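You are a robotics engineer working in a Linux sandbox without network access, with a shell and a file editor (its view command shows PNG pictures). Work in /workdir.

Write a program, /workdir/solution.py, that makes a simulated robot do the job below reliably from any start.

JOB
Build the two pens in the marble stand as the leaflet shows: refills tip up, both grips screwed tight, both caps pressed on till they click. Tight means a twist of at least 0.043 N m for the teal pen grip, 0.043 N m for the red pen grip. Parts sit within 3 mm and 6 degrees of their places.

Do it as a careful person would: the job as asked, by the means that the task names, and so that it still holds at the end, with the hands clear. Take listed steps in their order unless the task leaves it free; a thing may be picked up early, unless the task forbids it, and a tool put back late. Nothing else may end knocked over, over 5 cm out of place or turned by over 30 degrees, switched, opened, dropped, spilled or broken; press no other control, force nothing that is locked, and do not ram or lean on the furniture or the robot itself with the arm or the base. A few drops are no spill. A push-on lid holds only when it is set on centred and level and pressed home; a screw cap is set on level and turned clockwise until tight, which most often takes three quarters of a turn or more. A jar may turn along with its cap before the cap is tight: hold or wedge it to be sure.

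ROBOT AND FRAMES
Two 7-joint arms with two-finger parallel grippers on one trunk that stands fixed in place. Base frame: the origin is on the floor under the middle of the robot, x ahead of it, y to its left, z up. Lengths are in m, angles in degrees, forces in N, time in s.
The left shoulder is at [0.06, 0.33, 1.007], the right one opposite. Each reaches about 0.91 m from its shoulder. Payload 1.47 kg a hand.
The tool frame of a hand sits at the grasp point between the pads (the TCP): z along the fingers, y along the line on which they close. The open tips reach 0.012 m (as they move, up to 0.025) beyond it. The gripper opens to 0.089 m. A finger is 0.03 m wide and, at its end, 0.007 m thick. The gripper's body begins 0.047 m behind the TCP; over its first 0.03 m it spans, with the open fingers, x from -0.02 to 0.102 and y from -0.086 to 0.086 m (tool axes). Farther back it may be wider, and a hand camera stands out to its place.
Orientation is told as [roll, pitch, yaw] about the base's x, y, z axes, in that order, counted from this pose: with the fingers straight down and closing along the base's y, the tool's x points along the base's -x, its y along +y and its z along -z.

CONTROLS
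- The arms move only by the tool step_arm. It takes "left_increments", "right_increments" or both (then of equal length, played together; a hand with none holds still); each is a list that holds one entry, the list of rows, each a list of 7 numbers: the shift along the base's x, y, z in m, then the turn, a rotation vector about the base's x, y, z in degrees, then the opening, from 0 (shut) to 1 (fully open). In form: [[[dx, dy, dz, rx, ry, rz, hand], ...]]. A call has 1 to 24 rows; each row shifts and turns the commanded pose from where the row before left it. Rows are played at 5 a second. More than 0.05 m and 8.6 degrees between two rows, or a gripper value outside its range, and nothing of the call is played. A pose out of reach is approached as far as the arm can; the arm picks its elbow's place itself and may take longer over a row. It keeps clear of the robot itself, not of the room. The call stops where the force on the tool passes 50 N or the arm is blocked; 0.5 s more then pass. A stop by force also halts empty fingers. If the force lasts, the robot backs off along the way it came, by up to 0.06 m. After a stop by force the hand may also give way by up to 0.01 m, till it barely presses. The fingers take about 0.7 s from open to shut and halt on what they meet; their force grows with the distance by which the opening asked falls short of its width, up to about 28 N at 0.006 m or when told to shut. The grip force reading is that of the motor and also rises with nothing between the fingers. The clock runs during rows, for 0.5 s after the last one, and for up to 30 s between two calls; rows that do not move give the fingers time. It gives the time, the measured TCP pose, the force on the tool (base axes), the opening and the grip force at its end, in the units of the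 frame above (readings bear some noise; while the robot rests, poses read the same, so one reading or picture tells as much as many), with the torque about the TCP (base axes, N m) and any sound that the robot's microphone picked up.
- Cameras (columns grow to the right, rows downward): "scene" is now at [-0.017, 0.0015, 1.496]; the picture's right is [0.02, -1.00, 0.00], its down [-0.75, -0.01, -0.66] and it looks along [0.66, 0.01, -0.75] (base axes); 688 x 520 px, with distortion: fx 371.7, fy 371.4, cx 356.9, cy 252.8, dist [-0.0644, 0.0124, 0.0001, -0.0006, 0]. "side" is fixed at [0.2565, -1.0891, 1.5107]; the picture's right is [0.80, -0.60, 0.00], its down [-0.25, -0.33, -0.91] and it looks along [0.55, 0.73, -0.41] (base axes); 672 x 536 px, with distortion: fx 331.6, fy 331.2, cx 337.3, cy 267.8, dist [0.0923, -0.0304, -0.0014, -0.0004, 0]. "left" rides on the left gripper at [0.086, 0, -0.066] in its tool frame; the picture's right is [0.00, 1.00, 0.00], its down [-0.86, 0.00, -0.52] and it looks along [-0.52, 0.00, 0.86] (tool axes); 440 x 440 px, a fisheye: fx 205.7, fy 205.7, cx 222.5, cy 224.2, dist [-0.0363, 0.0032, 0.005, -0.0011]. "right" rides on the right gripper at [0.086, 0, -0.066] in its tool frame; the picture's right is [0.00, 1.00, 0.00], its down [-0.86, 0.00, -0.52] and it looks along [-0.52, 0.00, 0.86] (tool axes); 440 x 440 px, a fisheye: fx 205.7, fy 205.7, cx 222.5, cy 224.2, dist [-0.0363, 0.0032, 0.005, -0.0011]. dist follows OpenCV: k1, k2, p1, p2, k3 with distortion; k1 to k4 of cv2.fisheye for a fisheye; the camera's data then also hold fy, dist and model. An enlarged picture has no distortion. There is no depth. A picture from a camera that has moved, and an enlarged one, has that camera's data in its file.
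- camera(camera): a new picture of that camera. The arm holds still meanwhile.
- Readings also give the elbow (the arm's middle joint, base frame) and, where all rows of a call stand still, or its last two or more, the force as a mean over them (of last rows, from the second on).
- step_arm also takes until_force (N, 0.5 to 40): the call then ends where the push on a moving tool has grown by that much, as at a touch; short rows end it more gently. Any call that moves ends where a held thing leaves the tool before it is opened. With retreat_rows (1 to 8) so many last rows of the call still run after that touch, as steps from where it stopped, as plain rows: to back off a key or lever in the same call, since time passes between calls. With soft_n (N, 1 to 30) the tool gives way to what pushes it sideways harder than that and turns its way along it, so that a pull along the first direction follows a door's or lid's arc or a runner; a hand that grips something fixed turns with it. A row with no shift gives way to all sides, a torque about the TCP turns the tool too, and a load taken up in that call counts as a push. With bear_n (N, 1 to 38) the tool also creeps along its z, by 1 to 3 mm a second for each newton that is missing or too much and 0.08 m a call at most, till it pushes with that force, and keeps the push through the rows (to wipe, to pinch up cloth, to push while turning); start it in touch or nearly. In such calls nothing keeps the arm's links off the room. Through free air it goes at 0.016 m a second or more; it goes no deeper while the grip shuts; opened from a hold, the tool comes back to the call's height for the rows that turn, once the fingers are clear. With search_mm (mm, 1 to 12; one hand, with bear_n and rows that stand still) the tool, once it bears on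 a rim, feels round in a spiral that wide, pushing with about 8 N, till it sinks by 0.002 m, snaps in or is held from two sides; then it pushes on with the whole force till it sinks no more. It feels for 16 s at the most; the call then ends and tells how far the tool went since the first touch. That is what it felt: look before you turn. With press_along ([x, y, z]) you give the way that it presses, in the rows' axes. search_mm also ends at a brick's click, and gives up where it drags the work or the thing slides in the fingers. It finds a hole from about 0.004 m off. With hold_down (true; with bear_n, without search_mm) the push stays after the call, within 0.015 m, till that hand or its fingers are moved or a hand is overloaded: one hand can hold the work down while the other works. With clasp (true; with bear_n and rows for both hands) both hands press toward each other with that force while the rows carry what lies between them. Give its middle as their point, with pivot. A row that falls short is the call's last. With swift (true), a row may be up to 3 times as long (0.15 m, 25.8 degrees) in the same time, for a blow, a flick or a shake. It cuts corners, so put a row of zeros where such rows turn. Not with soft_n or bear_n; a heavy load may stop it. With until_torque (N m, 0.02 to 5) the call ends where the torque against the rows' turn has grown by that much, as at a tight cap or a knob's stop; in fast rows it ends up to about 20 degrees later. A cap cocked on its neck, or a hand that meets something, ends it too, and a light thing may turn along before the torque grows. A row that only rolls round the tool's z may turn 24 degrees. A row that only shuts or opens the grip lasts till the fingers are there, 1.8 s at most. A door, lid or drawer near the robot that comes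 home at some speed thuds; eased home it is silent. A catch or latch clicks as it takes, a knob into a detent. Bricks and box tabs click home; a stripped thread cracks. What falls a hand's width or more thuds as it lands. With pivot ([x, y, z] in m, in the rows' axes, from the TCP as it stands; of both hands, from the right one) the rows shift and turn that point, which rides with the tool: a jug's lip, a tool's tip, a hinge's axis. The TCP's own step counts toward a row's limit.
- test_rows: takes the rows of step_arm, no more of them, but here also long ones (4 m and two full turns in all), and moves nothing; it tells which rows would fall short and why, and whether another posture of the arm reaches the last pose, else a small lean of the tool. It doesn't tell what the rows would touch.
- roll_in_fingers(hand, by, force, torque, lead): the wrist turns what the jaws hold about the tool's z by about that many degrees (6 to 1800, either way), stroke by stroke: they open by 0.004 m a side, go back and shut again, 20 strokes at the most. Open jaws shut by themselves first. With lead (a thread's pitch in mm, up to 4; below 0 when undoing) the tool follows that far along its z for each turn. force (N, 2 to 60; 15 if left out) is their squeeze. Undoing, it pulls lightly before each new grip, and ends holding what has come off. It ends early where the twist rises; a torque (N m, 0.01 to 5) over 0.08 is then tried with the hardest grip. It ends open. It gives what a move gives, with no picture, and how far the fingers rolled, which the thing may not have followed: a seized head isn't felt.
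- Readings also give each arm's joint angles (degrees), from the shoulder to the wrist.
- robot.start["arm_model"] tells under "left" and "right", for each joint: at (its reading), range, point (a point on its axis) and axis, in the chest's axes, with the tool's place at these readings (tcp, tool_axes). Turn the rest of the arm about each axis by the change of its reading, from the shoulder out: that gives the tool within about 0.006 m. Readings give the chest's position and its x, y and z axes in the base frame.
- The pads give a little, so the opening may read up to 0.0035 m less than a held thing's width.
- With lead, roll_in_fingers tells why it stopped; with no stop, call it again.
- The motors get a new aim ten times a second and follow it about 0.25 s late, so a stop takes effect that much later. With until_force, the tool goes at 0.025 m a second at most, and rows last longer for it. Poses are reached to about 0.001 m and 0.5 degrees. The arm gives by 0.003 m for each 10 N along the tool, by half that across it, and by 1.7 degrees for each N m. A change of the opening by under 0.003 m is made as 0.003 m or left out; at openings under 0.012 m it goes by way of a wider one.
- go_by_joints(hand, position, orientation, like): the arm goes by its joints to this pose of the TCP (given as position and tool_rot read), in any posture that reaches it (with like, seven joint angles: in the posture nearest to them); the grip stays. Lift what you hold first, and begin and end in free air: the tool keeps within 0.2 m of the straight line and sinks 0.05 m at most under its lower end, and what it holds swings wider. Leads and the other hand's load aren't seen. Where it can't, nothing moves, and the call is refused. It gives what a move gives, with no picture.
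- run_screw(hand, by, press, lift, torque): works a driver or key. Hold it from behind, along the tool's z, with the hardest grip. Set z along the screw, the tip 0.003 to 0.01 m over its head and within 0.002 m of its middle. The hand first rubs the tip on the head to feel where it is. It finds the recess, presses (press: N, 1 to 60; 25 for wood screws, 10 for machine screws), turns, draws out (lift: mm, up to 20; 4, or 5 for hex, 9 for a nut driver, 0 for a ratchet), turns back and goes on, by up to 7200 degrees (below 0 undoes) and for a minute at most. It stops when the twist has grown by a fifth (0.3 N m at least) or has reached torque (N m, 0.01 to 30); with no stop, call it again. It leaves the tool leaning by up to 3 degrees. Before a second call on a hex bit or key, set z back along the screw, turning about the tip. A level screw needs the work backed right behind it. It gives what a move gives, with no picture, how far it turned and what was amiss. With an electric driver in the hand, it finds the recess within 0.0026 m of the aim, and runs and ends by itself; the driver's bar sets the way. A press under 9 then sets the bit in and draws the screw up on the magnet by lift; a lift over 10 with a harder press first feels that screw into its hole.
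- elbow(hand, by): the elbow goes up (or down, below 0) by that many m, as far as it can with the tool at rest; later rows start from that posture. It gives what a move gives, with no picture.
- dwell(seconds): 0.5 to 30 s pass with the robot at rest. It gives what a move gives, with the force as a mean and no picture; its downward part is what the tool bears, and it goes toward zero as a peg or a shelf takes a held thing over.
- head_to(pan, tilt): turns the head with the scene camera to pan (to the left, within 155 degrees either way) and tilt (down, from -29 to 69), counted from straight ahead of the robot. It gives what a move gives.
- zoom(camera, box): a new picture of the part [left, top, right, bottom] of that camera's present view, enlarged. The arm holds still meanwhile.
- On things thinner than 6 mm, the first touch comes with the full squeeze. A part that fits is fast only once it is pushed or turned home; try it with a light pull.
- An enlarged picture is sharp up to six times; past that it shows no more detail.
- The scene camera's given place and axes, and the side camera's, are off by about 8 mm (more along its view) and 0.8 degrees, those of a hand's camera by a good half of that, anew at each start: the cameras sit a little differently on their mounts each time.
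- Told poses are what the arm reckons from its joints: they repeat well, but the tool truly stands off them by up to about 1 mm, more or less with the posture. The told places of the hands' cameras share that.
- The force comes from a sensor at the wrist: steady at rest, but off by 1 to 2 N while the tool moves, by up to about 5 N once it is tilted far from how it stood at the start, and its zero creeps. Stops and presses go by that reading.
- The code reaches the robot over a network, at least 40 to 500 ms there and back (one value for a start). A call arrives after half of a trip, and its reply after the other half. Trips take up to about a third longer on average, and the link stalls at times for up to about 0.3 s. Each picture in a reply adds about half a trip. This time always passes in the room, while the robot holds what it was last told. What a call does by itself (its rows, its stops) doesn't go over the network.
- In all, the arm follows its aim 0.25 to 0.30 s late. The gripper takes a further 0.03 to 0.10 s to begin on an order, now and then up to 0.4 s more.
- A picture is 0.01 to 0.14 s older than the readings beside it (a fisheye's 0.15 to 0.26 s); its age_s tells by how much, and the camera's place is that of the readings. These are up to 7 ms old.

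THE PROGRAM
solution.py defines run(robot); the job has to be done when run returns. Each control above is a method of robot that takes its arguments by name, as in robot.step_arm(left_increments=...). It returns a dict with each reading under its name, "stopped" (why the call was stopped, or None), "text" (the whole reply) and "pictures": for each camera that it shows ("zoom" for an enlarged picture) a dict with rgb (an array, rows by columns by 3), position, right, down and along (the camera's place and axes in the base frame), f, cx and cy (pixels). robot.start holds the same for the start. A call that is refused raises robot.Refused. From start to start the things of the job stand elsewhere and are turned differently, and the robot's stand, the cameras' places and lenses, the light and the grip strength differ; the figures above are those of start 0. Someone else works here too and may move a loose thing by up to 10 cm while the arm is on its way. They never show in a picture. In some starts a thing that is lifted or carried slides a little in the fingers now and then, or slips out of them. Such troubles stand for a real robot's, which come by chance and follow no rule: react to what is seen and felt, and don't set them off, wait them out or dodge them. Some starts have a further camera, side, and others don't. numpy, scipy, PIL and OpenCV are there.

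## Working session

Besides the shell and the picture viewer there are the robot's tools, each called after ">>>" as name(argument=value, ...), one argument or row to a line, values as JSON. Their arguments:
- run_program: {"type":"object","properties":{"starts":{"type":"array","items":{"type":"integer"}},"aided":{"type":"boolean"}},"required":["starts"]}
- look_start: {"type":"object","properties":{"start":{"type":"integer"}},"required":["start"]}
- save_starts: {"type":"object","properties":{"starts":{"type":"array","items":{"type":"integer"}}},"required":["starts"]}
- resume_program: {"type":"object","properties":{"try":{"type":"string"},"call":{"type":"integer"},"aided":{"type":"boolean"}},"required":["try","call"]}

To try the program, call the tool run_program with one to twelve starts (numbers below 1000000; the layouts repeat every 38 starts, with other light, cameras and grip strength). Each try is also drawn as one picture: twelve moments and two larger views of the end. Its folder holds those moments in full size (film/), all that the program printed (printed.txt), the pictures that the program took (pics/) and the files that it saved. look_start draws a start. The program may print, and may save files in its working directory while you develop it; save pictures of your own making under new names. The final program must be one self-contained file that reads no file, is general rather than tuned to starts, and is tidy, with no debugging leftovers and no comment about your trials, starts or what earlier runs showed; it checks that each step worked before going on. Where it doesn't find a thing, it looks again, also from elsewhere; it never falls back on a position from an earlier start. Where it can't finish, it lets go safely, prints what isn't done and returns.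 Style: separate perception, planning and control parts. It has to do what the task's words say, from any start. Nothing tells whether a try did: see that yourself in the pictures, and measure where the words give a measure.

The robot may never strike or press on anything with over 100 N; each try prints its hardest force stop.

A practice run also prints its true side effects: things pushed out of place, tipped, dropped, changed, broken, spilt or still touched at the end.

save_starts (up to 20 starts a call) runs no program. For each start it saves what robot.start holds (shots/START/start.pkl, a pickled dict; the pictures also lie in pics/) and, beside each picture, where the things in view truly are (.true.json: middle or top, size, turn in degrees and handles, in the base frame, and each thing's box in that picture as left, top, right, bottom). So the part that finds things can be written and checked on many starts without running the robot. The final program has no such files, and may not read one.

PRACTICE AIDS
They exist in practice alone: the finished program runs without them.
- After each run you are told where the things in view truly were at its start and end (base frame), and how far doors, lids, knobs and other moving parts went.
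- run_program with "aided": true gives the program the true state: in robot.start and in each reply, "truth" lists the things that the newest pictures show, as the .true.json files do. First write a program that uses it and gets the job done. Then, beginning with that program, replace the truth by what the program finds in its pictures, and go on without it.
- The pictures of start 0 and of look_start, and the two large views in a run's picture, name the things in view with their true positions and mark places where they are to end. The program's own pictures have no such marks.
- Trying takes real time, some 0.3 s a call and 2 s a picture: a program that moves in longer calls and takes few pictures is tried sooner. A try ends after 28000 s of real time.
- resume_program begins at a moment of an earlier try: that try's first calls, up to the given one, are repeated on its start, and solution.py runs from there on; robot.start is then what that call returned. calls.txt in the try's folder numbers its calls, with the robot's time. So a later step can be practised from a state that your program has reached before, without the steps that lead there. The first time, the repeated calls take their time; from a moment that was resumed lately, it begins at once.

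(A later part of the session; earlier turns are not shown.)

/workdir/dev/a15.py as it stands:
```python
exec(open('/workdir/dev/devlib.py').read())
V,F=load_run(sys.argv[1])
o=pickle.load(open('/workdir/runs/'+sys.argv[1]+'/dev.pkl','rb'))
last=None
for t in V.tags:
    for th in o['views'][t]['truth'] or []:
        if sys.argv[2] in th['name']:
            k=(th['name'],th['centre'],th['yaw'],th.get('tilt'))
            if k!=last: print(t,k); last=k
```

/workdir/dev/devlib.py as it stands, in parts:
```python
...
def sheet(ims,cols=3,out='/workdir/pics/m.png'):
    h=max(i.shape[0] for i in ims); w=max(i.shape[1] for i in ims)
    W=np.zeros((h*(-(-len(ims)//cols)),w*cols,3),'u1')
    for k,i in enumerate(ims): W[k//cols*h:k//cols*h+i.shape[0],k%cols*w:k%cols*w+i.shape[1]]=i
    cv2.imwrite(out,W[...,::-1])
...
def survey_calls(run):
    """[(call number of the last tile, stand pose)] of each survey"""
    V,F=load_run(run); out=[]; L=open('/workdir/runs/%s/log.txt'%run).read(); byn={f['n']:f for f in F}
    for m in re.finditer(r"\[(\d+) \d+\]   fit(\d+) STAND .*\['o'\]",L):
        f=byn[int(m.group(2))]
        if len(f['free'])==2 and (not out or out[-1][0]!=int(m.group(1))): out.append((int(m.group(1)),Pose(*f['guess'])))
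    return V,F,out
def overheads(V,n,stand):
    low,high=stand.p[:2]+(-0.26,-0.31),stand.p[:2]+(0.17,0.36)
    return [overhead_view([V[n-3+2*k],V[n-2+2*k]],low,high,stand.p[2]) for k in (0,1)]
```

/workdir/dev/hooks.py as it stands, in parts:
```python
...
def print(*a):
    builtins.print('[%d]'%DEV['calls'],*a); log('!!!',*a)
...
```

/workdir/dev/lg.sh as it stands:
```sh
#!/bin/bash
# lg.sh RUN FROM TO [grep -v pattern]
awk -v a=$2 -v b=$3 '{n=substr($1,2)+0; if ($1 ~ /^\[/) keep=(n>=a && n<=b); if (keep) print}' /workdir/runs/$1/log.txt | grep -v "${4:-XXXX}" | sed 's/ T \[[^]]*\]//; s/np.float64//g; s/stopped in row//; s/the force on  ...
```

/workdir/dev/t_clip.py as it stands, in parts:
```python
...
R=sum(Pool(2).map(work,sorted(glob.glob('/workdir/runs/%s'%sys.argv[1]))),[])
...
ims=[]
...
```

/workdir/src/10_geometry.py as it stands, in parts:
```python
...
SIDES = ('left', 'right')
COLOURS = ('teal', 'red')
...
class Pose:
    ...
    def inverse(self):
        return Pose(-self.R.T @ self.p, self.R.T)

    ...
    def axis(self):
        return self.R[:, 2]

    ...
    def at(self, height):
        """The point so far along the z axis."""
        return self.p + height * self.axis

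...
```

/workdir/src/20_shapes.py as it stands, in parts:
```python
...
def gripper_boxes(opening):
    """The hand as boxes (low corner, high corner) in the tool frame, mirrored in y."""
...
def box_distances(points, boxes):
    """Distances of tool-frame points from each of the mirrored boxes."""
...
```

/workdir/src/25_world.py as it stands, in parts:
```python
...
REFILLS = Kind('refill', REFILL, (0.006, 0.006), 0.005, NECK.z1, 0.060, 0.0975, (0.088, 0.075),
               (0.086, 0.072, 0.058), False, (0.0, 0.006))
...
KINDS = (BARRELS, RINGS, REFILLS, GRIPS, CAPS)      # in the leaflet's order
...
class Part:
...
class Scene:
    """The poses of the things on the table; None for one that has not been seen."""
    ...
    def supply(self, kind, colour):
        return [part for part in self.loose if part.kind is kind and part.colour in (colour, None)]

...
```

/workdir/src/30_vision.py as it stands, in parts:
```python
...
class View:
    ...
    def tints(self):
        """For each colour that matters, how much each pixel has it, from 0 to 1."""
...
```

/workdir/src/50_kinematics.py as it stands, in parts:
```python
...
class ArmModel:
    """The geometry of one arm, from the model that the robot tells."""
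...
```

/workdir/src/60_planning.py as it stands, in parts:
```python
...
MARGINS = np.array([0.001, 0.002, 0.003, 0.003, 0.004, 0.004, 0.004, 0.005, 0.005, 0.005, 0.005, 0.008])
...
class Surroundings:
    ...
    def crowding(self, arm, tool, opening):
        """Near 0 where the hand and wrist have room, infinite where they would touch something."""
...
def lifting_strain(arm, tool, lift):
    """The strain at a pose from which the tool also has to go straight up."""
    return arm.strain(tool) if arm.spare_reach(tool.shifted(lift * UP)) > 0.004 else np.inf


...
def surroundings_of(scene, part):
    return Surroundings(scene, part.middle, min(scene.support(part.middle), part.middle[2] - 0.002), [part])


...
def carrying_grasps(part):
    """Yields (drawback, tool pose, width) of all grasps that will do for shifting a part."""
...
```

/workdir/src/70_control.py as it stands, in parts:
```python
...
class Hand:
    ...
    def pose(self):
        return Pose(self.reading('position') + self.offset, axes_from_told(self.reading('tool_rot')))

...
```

View /workdir/pics/m.png

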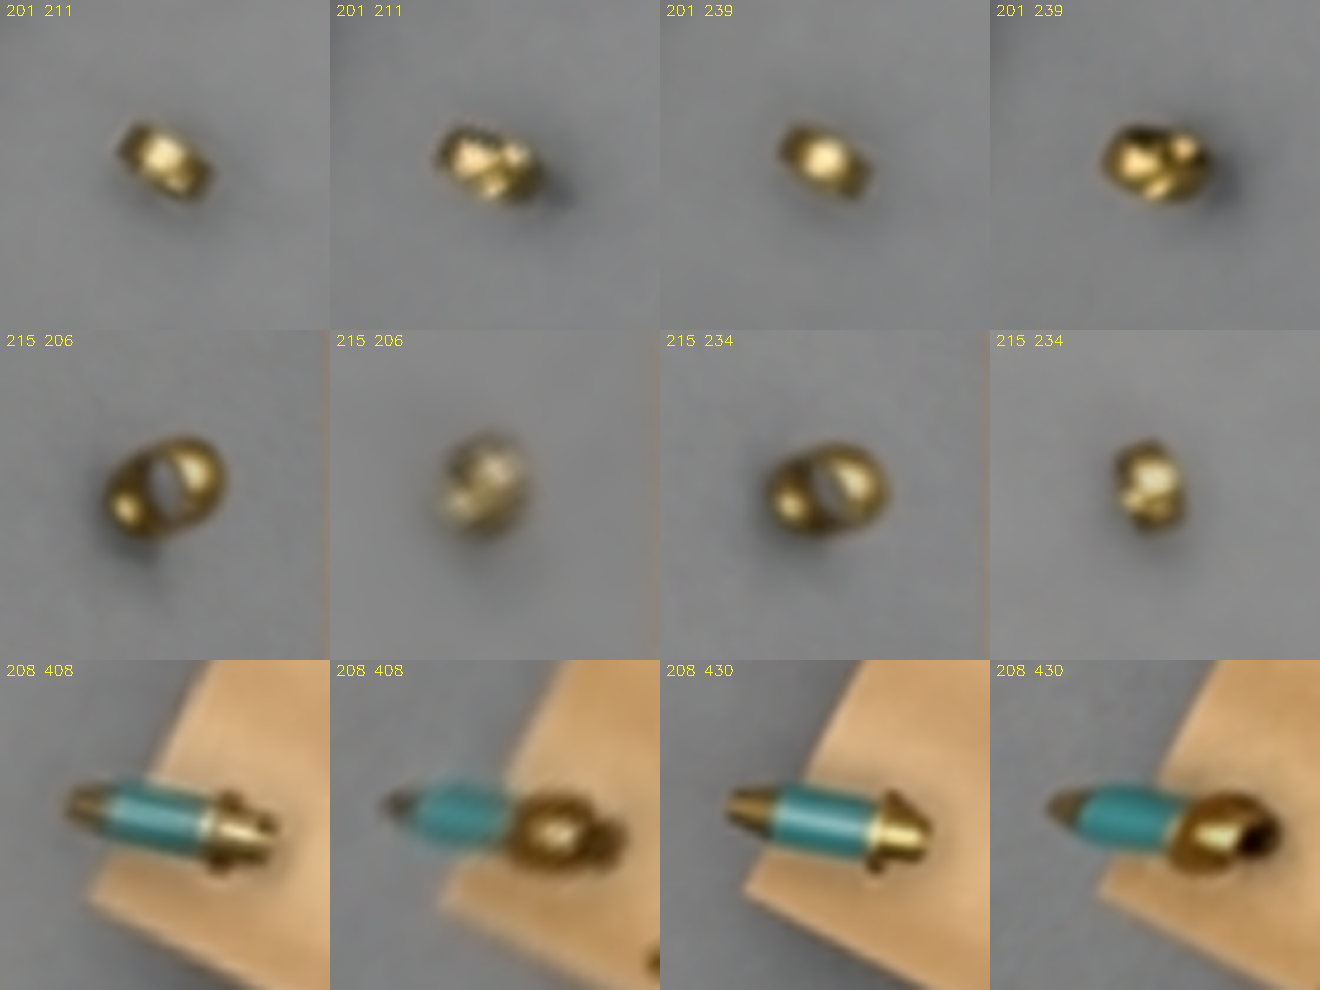

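```bash
cd /workdir && cat > dev/a32.py <<'EOF'
exec(open('/workdir/dev/devlib.py').read())
V,F,S=survey_calls(sys.argv[1]); ims=[]
for n,stand in [s for s in S if s[0]>int(sys.argv[2])][:int(sys.argv[3])]:
    for o in overheads(V,n,stand):
        im=np.clip(o.rgb,0,255).astype('u1').copy()
        if len(sys.argv)>4: im[o.tints[sys.argv[4]]>.5]=(255,0,255)
        cv2.putText(im,'%d'%n,(5,15),0,.5,(255,255,0)); ims.append(im)
sheet(ims,2)
EOF
python3 dev/a32.py 028_start214 264 2 blue; python3 dev/a15.py 028_start214 refill | awk '$1>255' | uniq -f1 | cut -c1-100 | head -12
```

```text
270 ('pen refill', [0.587, 0.149, 0.809], -98.0, 0)
270 ('pen refill', [0.633, -0.006, 0.843], -102.0, 2)
271 ('pen refill', [0.587, 0.149, 0.809], -98.0, 0)
271 ('pen refill', [0.633, -0.006, 0.843], -102.0, 2)
272 ('pen refill', [0.587, 0.149, 0.809], -98.0, 0)
272 ('pen refill', [0.633, -0.006, 0.843], -102.0, 2)
273 ('pen refill', [0.587, 0.149, 0.809], -98.0, 0)
273 ('pen refill', [0.633, -0.006, 0.843], -102.0, 2)
274 ('pen refill', [0.587, 0.149, 0.809], -98.0, 0)
274 ('pen refill', [0.633, -0.006, 0.843], -102.0, 2)
275 ('pen refill', [0.587, 0.149, 0.809], -98.0, 0)
275 ('pen refill', [0.633, -0.006, 0.843], -102.0, 2)
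```

View /workdir/pics/m.png

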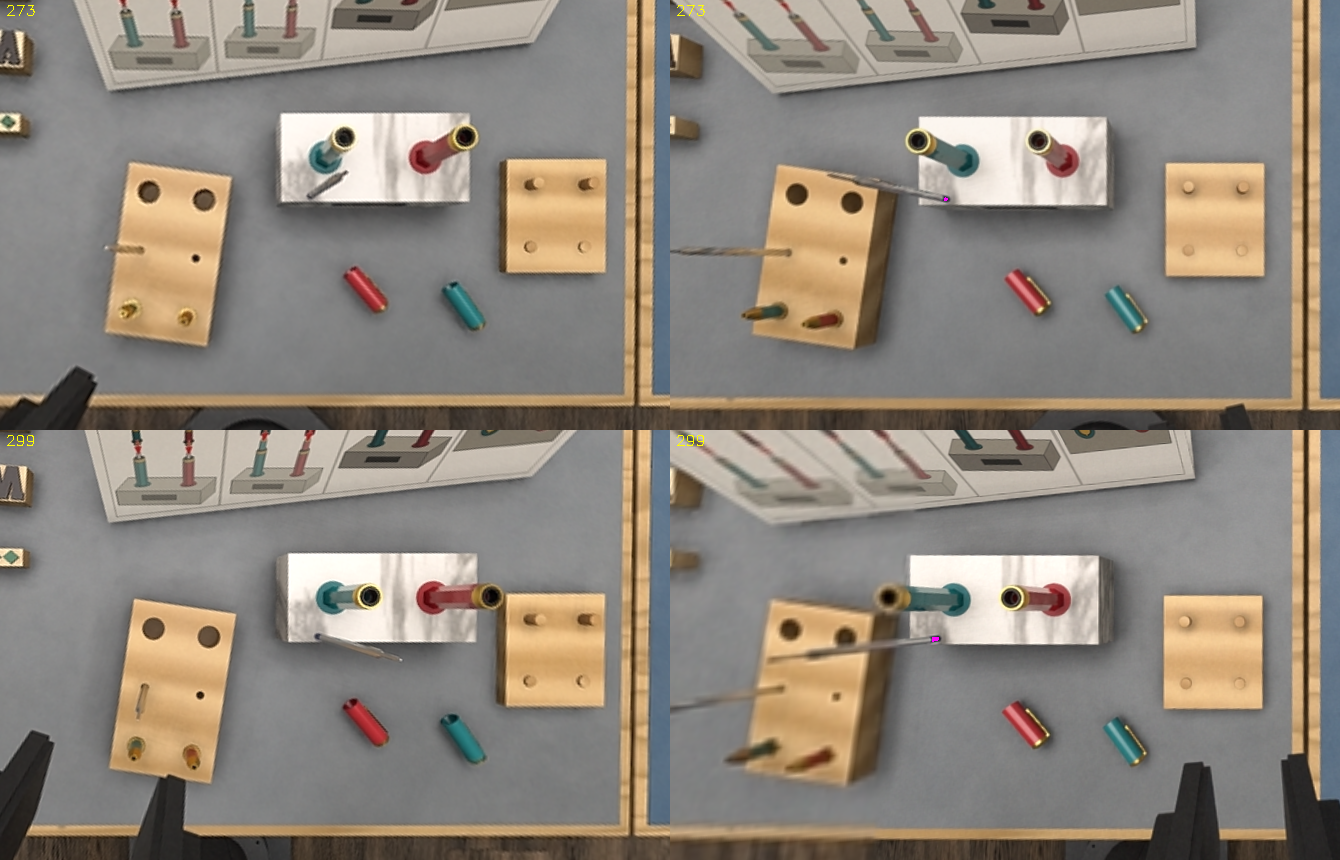

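```bash
cd /workdir && cat >> dev/devlib.py <<'EOF'
def load_state(run,call):
    o=pickle.load(open('/workdir/runs/%s/dev.pkl'%run,'rb')); R=o['states'][max(k for k in o['states'] if k<=call)]
    P=lambda p:p and Pose(np.array(p[0]),np.array(p[1])); PP=lambda q:Part(KINDS[q[0]],q[1],P(q[2])); s=Scene()
    for n,p in R['fix'].items(): setattr(s,n,P(p))
    s.loose=[PP(q) for q in R['loose']]; s.pens={c:[PP(q) for q in R['pens'][c]] for c in COLOURS}
    return s,[ArmModel(R['start'],k) for k in SIDES]
EOF
W=200 dev/lg.sh 028_start212 360 404 "fit[0-9]" | grep -v "809\|780.[0-9]\] ax\| cap " | cut -c1-200 | head -50
cat > dev/a33.py <<'EOF'
exec(open('/workdir/dev/devlib.py').read())
s,arms=load_state('028_start212',373)
part=s.supply(REFILLS,'red')[0]; print(part.middle,part.pose.axis)
ar=surroundings_of(s,part)
for d,tool,w in carrying_grasps(part):
    for arm in arms:
        st=lifting_strain(arm,tool,0.07)
        if np.isfinite(st) and abs(tool.axis[2])>.97:
            boxes=gripper_boxes(w+.0054); loc=tool.inverse(ar.points); sl=box_distances(loc,boxes).min(axis=0)-MARGINS
            print(arm.side,'%.1f %.1f'%(d,st),(part.pose.inverse(tool.at(.02))*1000).round(0),round(tool.yaw),'crowd %.1f'%ar.crowding(arm,tool,w+.0054),sl.argmin(),(sl.min()*1000).round(1))
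EOF
python3 dev/a33.py | sort -k12 | head -30
```

```text
[360 569]    . r 4  [498.0,14.2,1061.3] F [0.9,-2.0,-0.3] op 0.012 q [26,-6,12,120,2,36,-2] 
[361 571]    . r 7  [498.2,14.6,931.5] F [0.9,-1.8,-0.5] op 0.012 q [26,4,12,132,-2,14,2] 
[362 571] << find_on_pen (None,[])
[363 572]    . r 3  [506.2,70.5,931.8] F [0.2,-1.2,-0.4] op 0.012 q [29,14,13,112,-6,34,4] 
[364 574]    . r 3  [506.3,71.0,931.4] F [0.4,-1.5,-0.6] op 0.012 q [29,14,13,112,-6,34,4] 
[365 574] << find_on_pen (None,[])
[366 576]    . r 8  [514.4,-52.1,931.7] F [0.8,-1.5,-0.2] op 0.012 q [22,0,10,136,0,14,0] 
[367 576] << find_on_pen (None,[])
[367 576] << plan_pick ('left','tilt',84,'held',[-63.7,0.0,31.3],'gap',0.007,'az',-66)
[367 576] >> approach left
[368 582]    . r 23  [360.8,-460.1,1120.5] F [0.0,-0.8,-0.2] op 0.012 q [-4,-39,-12,128,-10,79,9] 
[369 586]    . l 18  [595.3,108.1,1119.8] F [0.6,-0.1,0.0] op 0.0207 q [12,34,25,45,-17,108,-37] 
[370 589]    . l 9  [666.3,78.7,927.0] F [0.5,-0.4,0.2] op 0.0207 q [13,48,22,54,-20,85,-35] 
[371 589] << refind ([663.2,85.4,776.9],[('pen refill',[664.0,83.0,783.0],24.0,90)])
[372 591]    . l 6  [664.9,81.6,818.7] F [0.4,-0.1,0.3] op 0.0207 q [10,53,23,65,-24,72,-31] 
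[373 591] << refind ([659.9,90.0,777.0],[('pen refill',[664.0,83.0,783.0],24.0,90)])
[373 591] << still_possible False
[373 591] << plan_pick None
[373 591] << plan_shift None
[373 591] !!! Trouble with getting the red pen's refill put in place: no hand can get at the part.
[373 591] >> recover  
[374 597]    . l 24  [609.0,277.9,1039.6] F [0.7,-0.4,0.8] op 0.0207 q [-9,2,15,107,-1,56,-5] 
[375 599]    . l 3  [600.5,305.4,1039.6] F [0.4,-0.4,0.6] op 0.0207 q [-11,-2,13,113,1,51,-1] 
[376 602]    . r 13  [601.1,-134.7,1120.5] F [0.5,-1.3,-0.2] op 0.012 q [16,5,4,91,0,66,0] 
[377 604]    . r 5  [601.0,-135.0,1040.6] F [0.1,-1.1,-0.2] op 0.012 q [16,5,4,104,0,53,0] 
[389 604] << survey 
      None refill [665.9,82.6,783.2] ax [ 0.41 -0.91 -0.  ]
[389 604] >> fit refill red
[390 621]    . l 15  [359.5,460.1,1119.9] F [0.6,-0.4,0.8] op 0.0207 q [-25,-39,1,129,1,78,-1] 
[391 623]    . r 7  [498.5,14.7,1041.1] F [0.8,-1.3,-1.2] op 0.012 q [25,-5,13,122,2,33,-2] 
[392 625]    . r 6  [498.5,14.8,930.9] F [0.8,-1.6,-0.6] op 0.012 q [25,4,13,131,-3,15,2] 
[393 625] << find_on_pen (None,[])
[394 627]    . r 3  [505.7,71.4,931.1] F [0.6,-1.4,-0.4] op 0.012 q [29,15,14,112,-7,34,5] 
[395 628]    . r 3  [505.9,70.7,929.9] F [0.5,-1.4,-0.3] op 0.012 q [29,15,14,112,-7,34,5] 
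[396 628] << find_on_pen (None,[])
[397 630]    . r 8  [514.0,-52.2,931.5] F [0.7,-1.5,-0.5] op 0.012 q [21,0,10,137,0,14,0] 
[398 630] << find_on_pen (None,[])
[398 630] << plan_pick ('left','tilt',84,'held',[-63.7,0.0,31.3],'gap',0.007,'az',-66)
[398 630] >> approach left
[399 636]    . r 23  [360.3,-459.6,1120.2] F [-0.3,-0.7,0.2] op 0.012 q [-5,-40,-12,128,-10,79,10] 
[400 640]    . l 18  [595.2,108.8,1119.8] F [0.1,-0.5,-0.2] op 0.0207 q [14,35,23,44,-17,108,-37] 
[401 643]    . l 9  [667.1,79.7,926.7] F [0.3,-0.2,0.2] op 0.0207 q [14,49,20,53,-19,85,-35] 
[402 643] << refind ([664.9,82.1,783.1],[('pen refill',[664.0,83.0,783.0],24.0,90)])
[403 645]    . l 6  [666.6,79.0,824.0] F [0.2,-0.4,0.0] op 0.0207 q [11,52,22,65,-22,72,-32] 
[404 645] << refind (None,[('pen refill',[664.0,83.0,783.0],24.0,90)])
[404 645] !!! Trouble with getting the red pen's refill put in place: the refill is not where it was.
[404 645] >> recover  
[0.65986784 0.09004313 0.77698068] [ 0.38782875 -0.92156626 -0.0174493 ]
left 0.0 0.1 [-6.  0. 52.] -67 crowd inf 0 -1.0
left 0.0 0.9 [-6.  0. 52.] 113 crowd inf 0 -1.0
left 0.2 0.1 [-6.  0. 65.] -67 crowd inf 5 -4.0
left 0.2 1.0 [-6.  0. 65.] 113 crowd inf 0 -1.0
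left 0.3 0.1 [-5.  0. 56.] -67 crowd inf 0 -1.0
left 0.3 0.9 [-5.  0. 56.] 113 crowd inf 6 -3.2
left 0.4 0.1 [-6.  0. 40.] -67 crowd inf 10 -3.9
left 0.4 0.9 [-6.  0. 40.] 113 crowd inf 5 -4.0
left 0.5 0.1 [-5.  0. 68.] -67 crowd inf 5 -3.8
left 0.5 0.9 [-5.  0. 68.] 113 crowd inf 0 -1.0
left 0.6 0.1 [-3.  0. 63.] -67 crowd inf 0 -1.0
left 0.6 0.5 [-6.  0. 77.] -67 crowd inf 5 -4.0
left 0.6 0.8 [-3.  0. 63.] 113 crowd inf 6 -4.0
left 0.6 1.4 [-6.  0. 77.] 113 crowd inf 5 -4.0
left 0.7 0.1 [-5.  0. 43.] -67 crowd inf 4 -4.0
left 0.7 0.9 [-5.  0. 43.] 113 crowd inf 4 -4.0
left 0.8 0.1 [-3.  0. 76.] -67 crowd inf 5 -2.0
left 0.8 0.1 [-6.  0. 27.] -67 crowd inf 10 -5.0
left 0.8 0.8 [-3.  0. 76.] 113 crowd inf 0 -1.0
left 0.8 0.9 [-6.  0. 27.] 113 crowd inf 4 -4.0
left 0.9 0.1 [-5.  0. 81.] -67 crowd inf 5 -4.0
left 0.9 0.9 [-5.  0. 81.] 113 crowd inf 5 -2.9
left 1.0 0.1 [-3.  0. 50.] -67 crowd inf 4 -4.0
left 1.0 0.8 [-3.  0. 50.] 113 crowd inf 4 -4.0
left 1.1 0.1 [-5.  0. 30.] -67 crowd inf 4 -4.0
left 1.1 0.9 [-5.  0. 30.] 113 crowd inf 4 -4.0
left 1.2 0.1 [-3.  0. 88.] -67 crowd inf 2 -2.9
left 1.2 0.1 [-6.  0. 14.] -67 crowd inf 10 -5.0
left 1.2 0.8 [-3.  0. 88.] 113 crowd inf 2 -2.9
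```

```bash
cd /workdir && ls && wc -l src/* && cat dev/build.sh
```

```text
__pycache__
dev
pics
runs
shots
solution.py
src
start0
truthlib.py
    18 src/00_head.py
   136 src/10_geometry.py
   207 src/20_shapes.py
   126 src/25_world.py
   258 src/30_vision.py
   271 src/40_survey.py
    97 src/45_closeup.py
    71 src/50_kinematics.py
   349 src/60_planning.py
   160 src/70_control.py
   239 src/75_workshop.py
   322 src/80_job.py
  2254 total
#!/bin/bash
# build.sh final | build.sh dev [extra files]
cd /workdir
if [ "$1" = final ]; then cat src/*.py > solution.py; else shift; cat src/*.py dev/hooks.py "$@" > solution.py; fi
python3 -m py_compile solution.py
```

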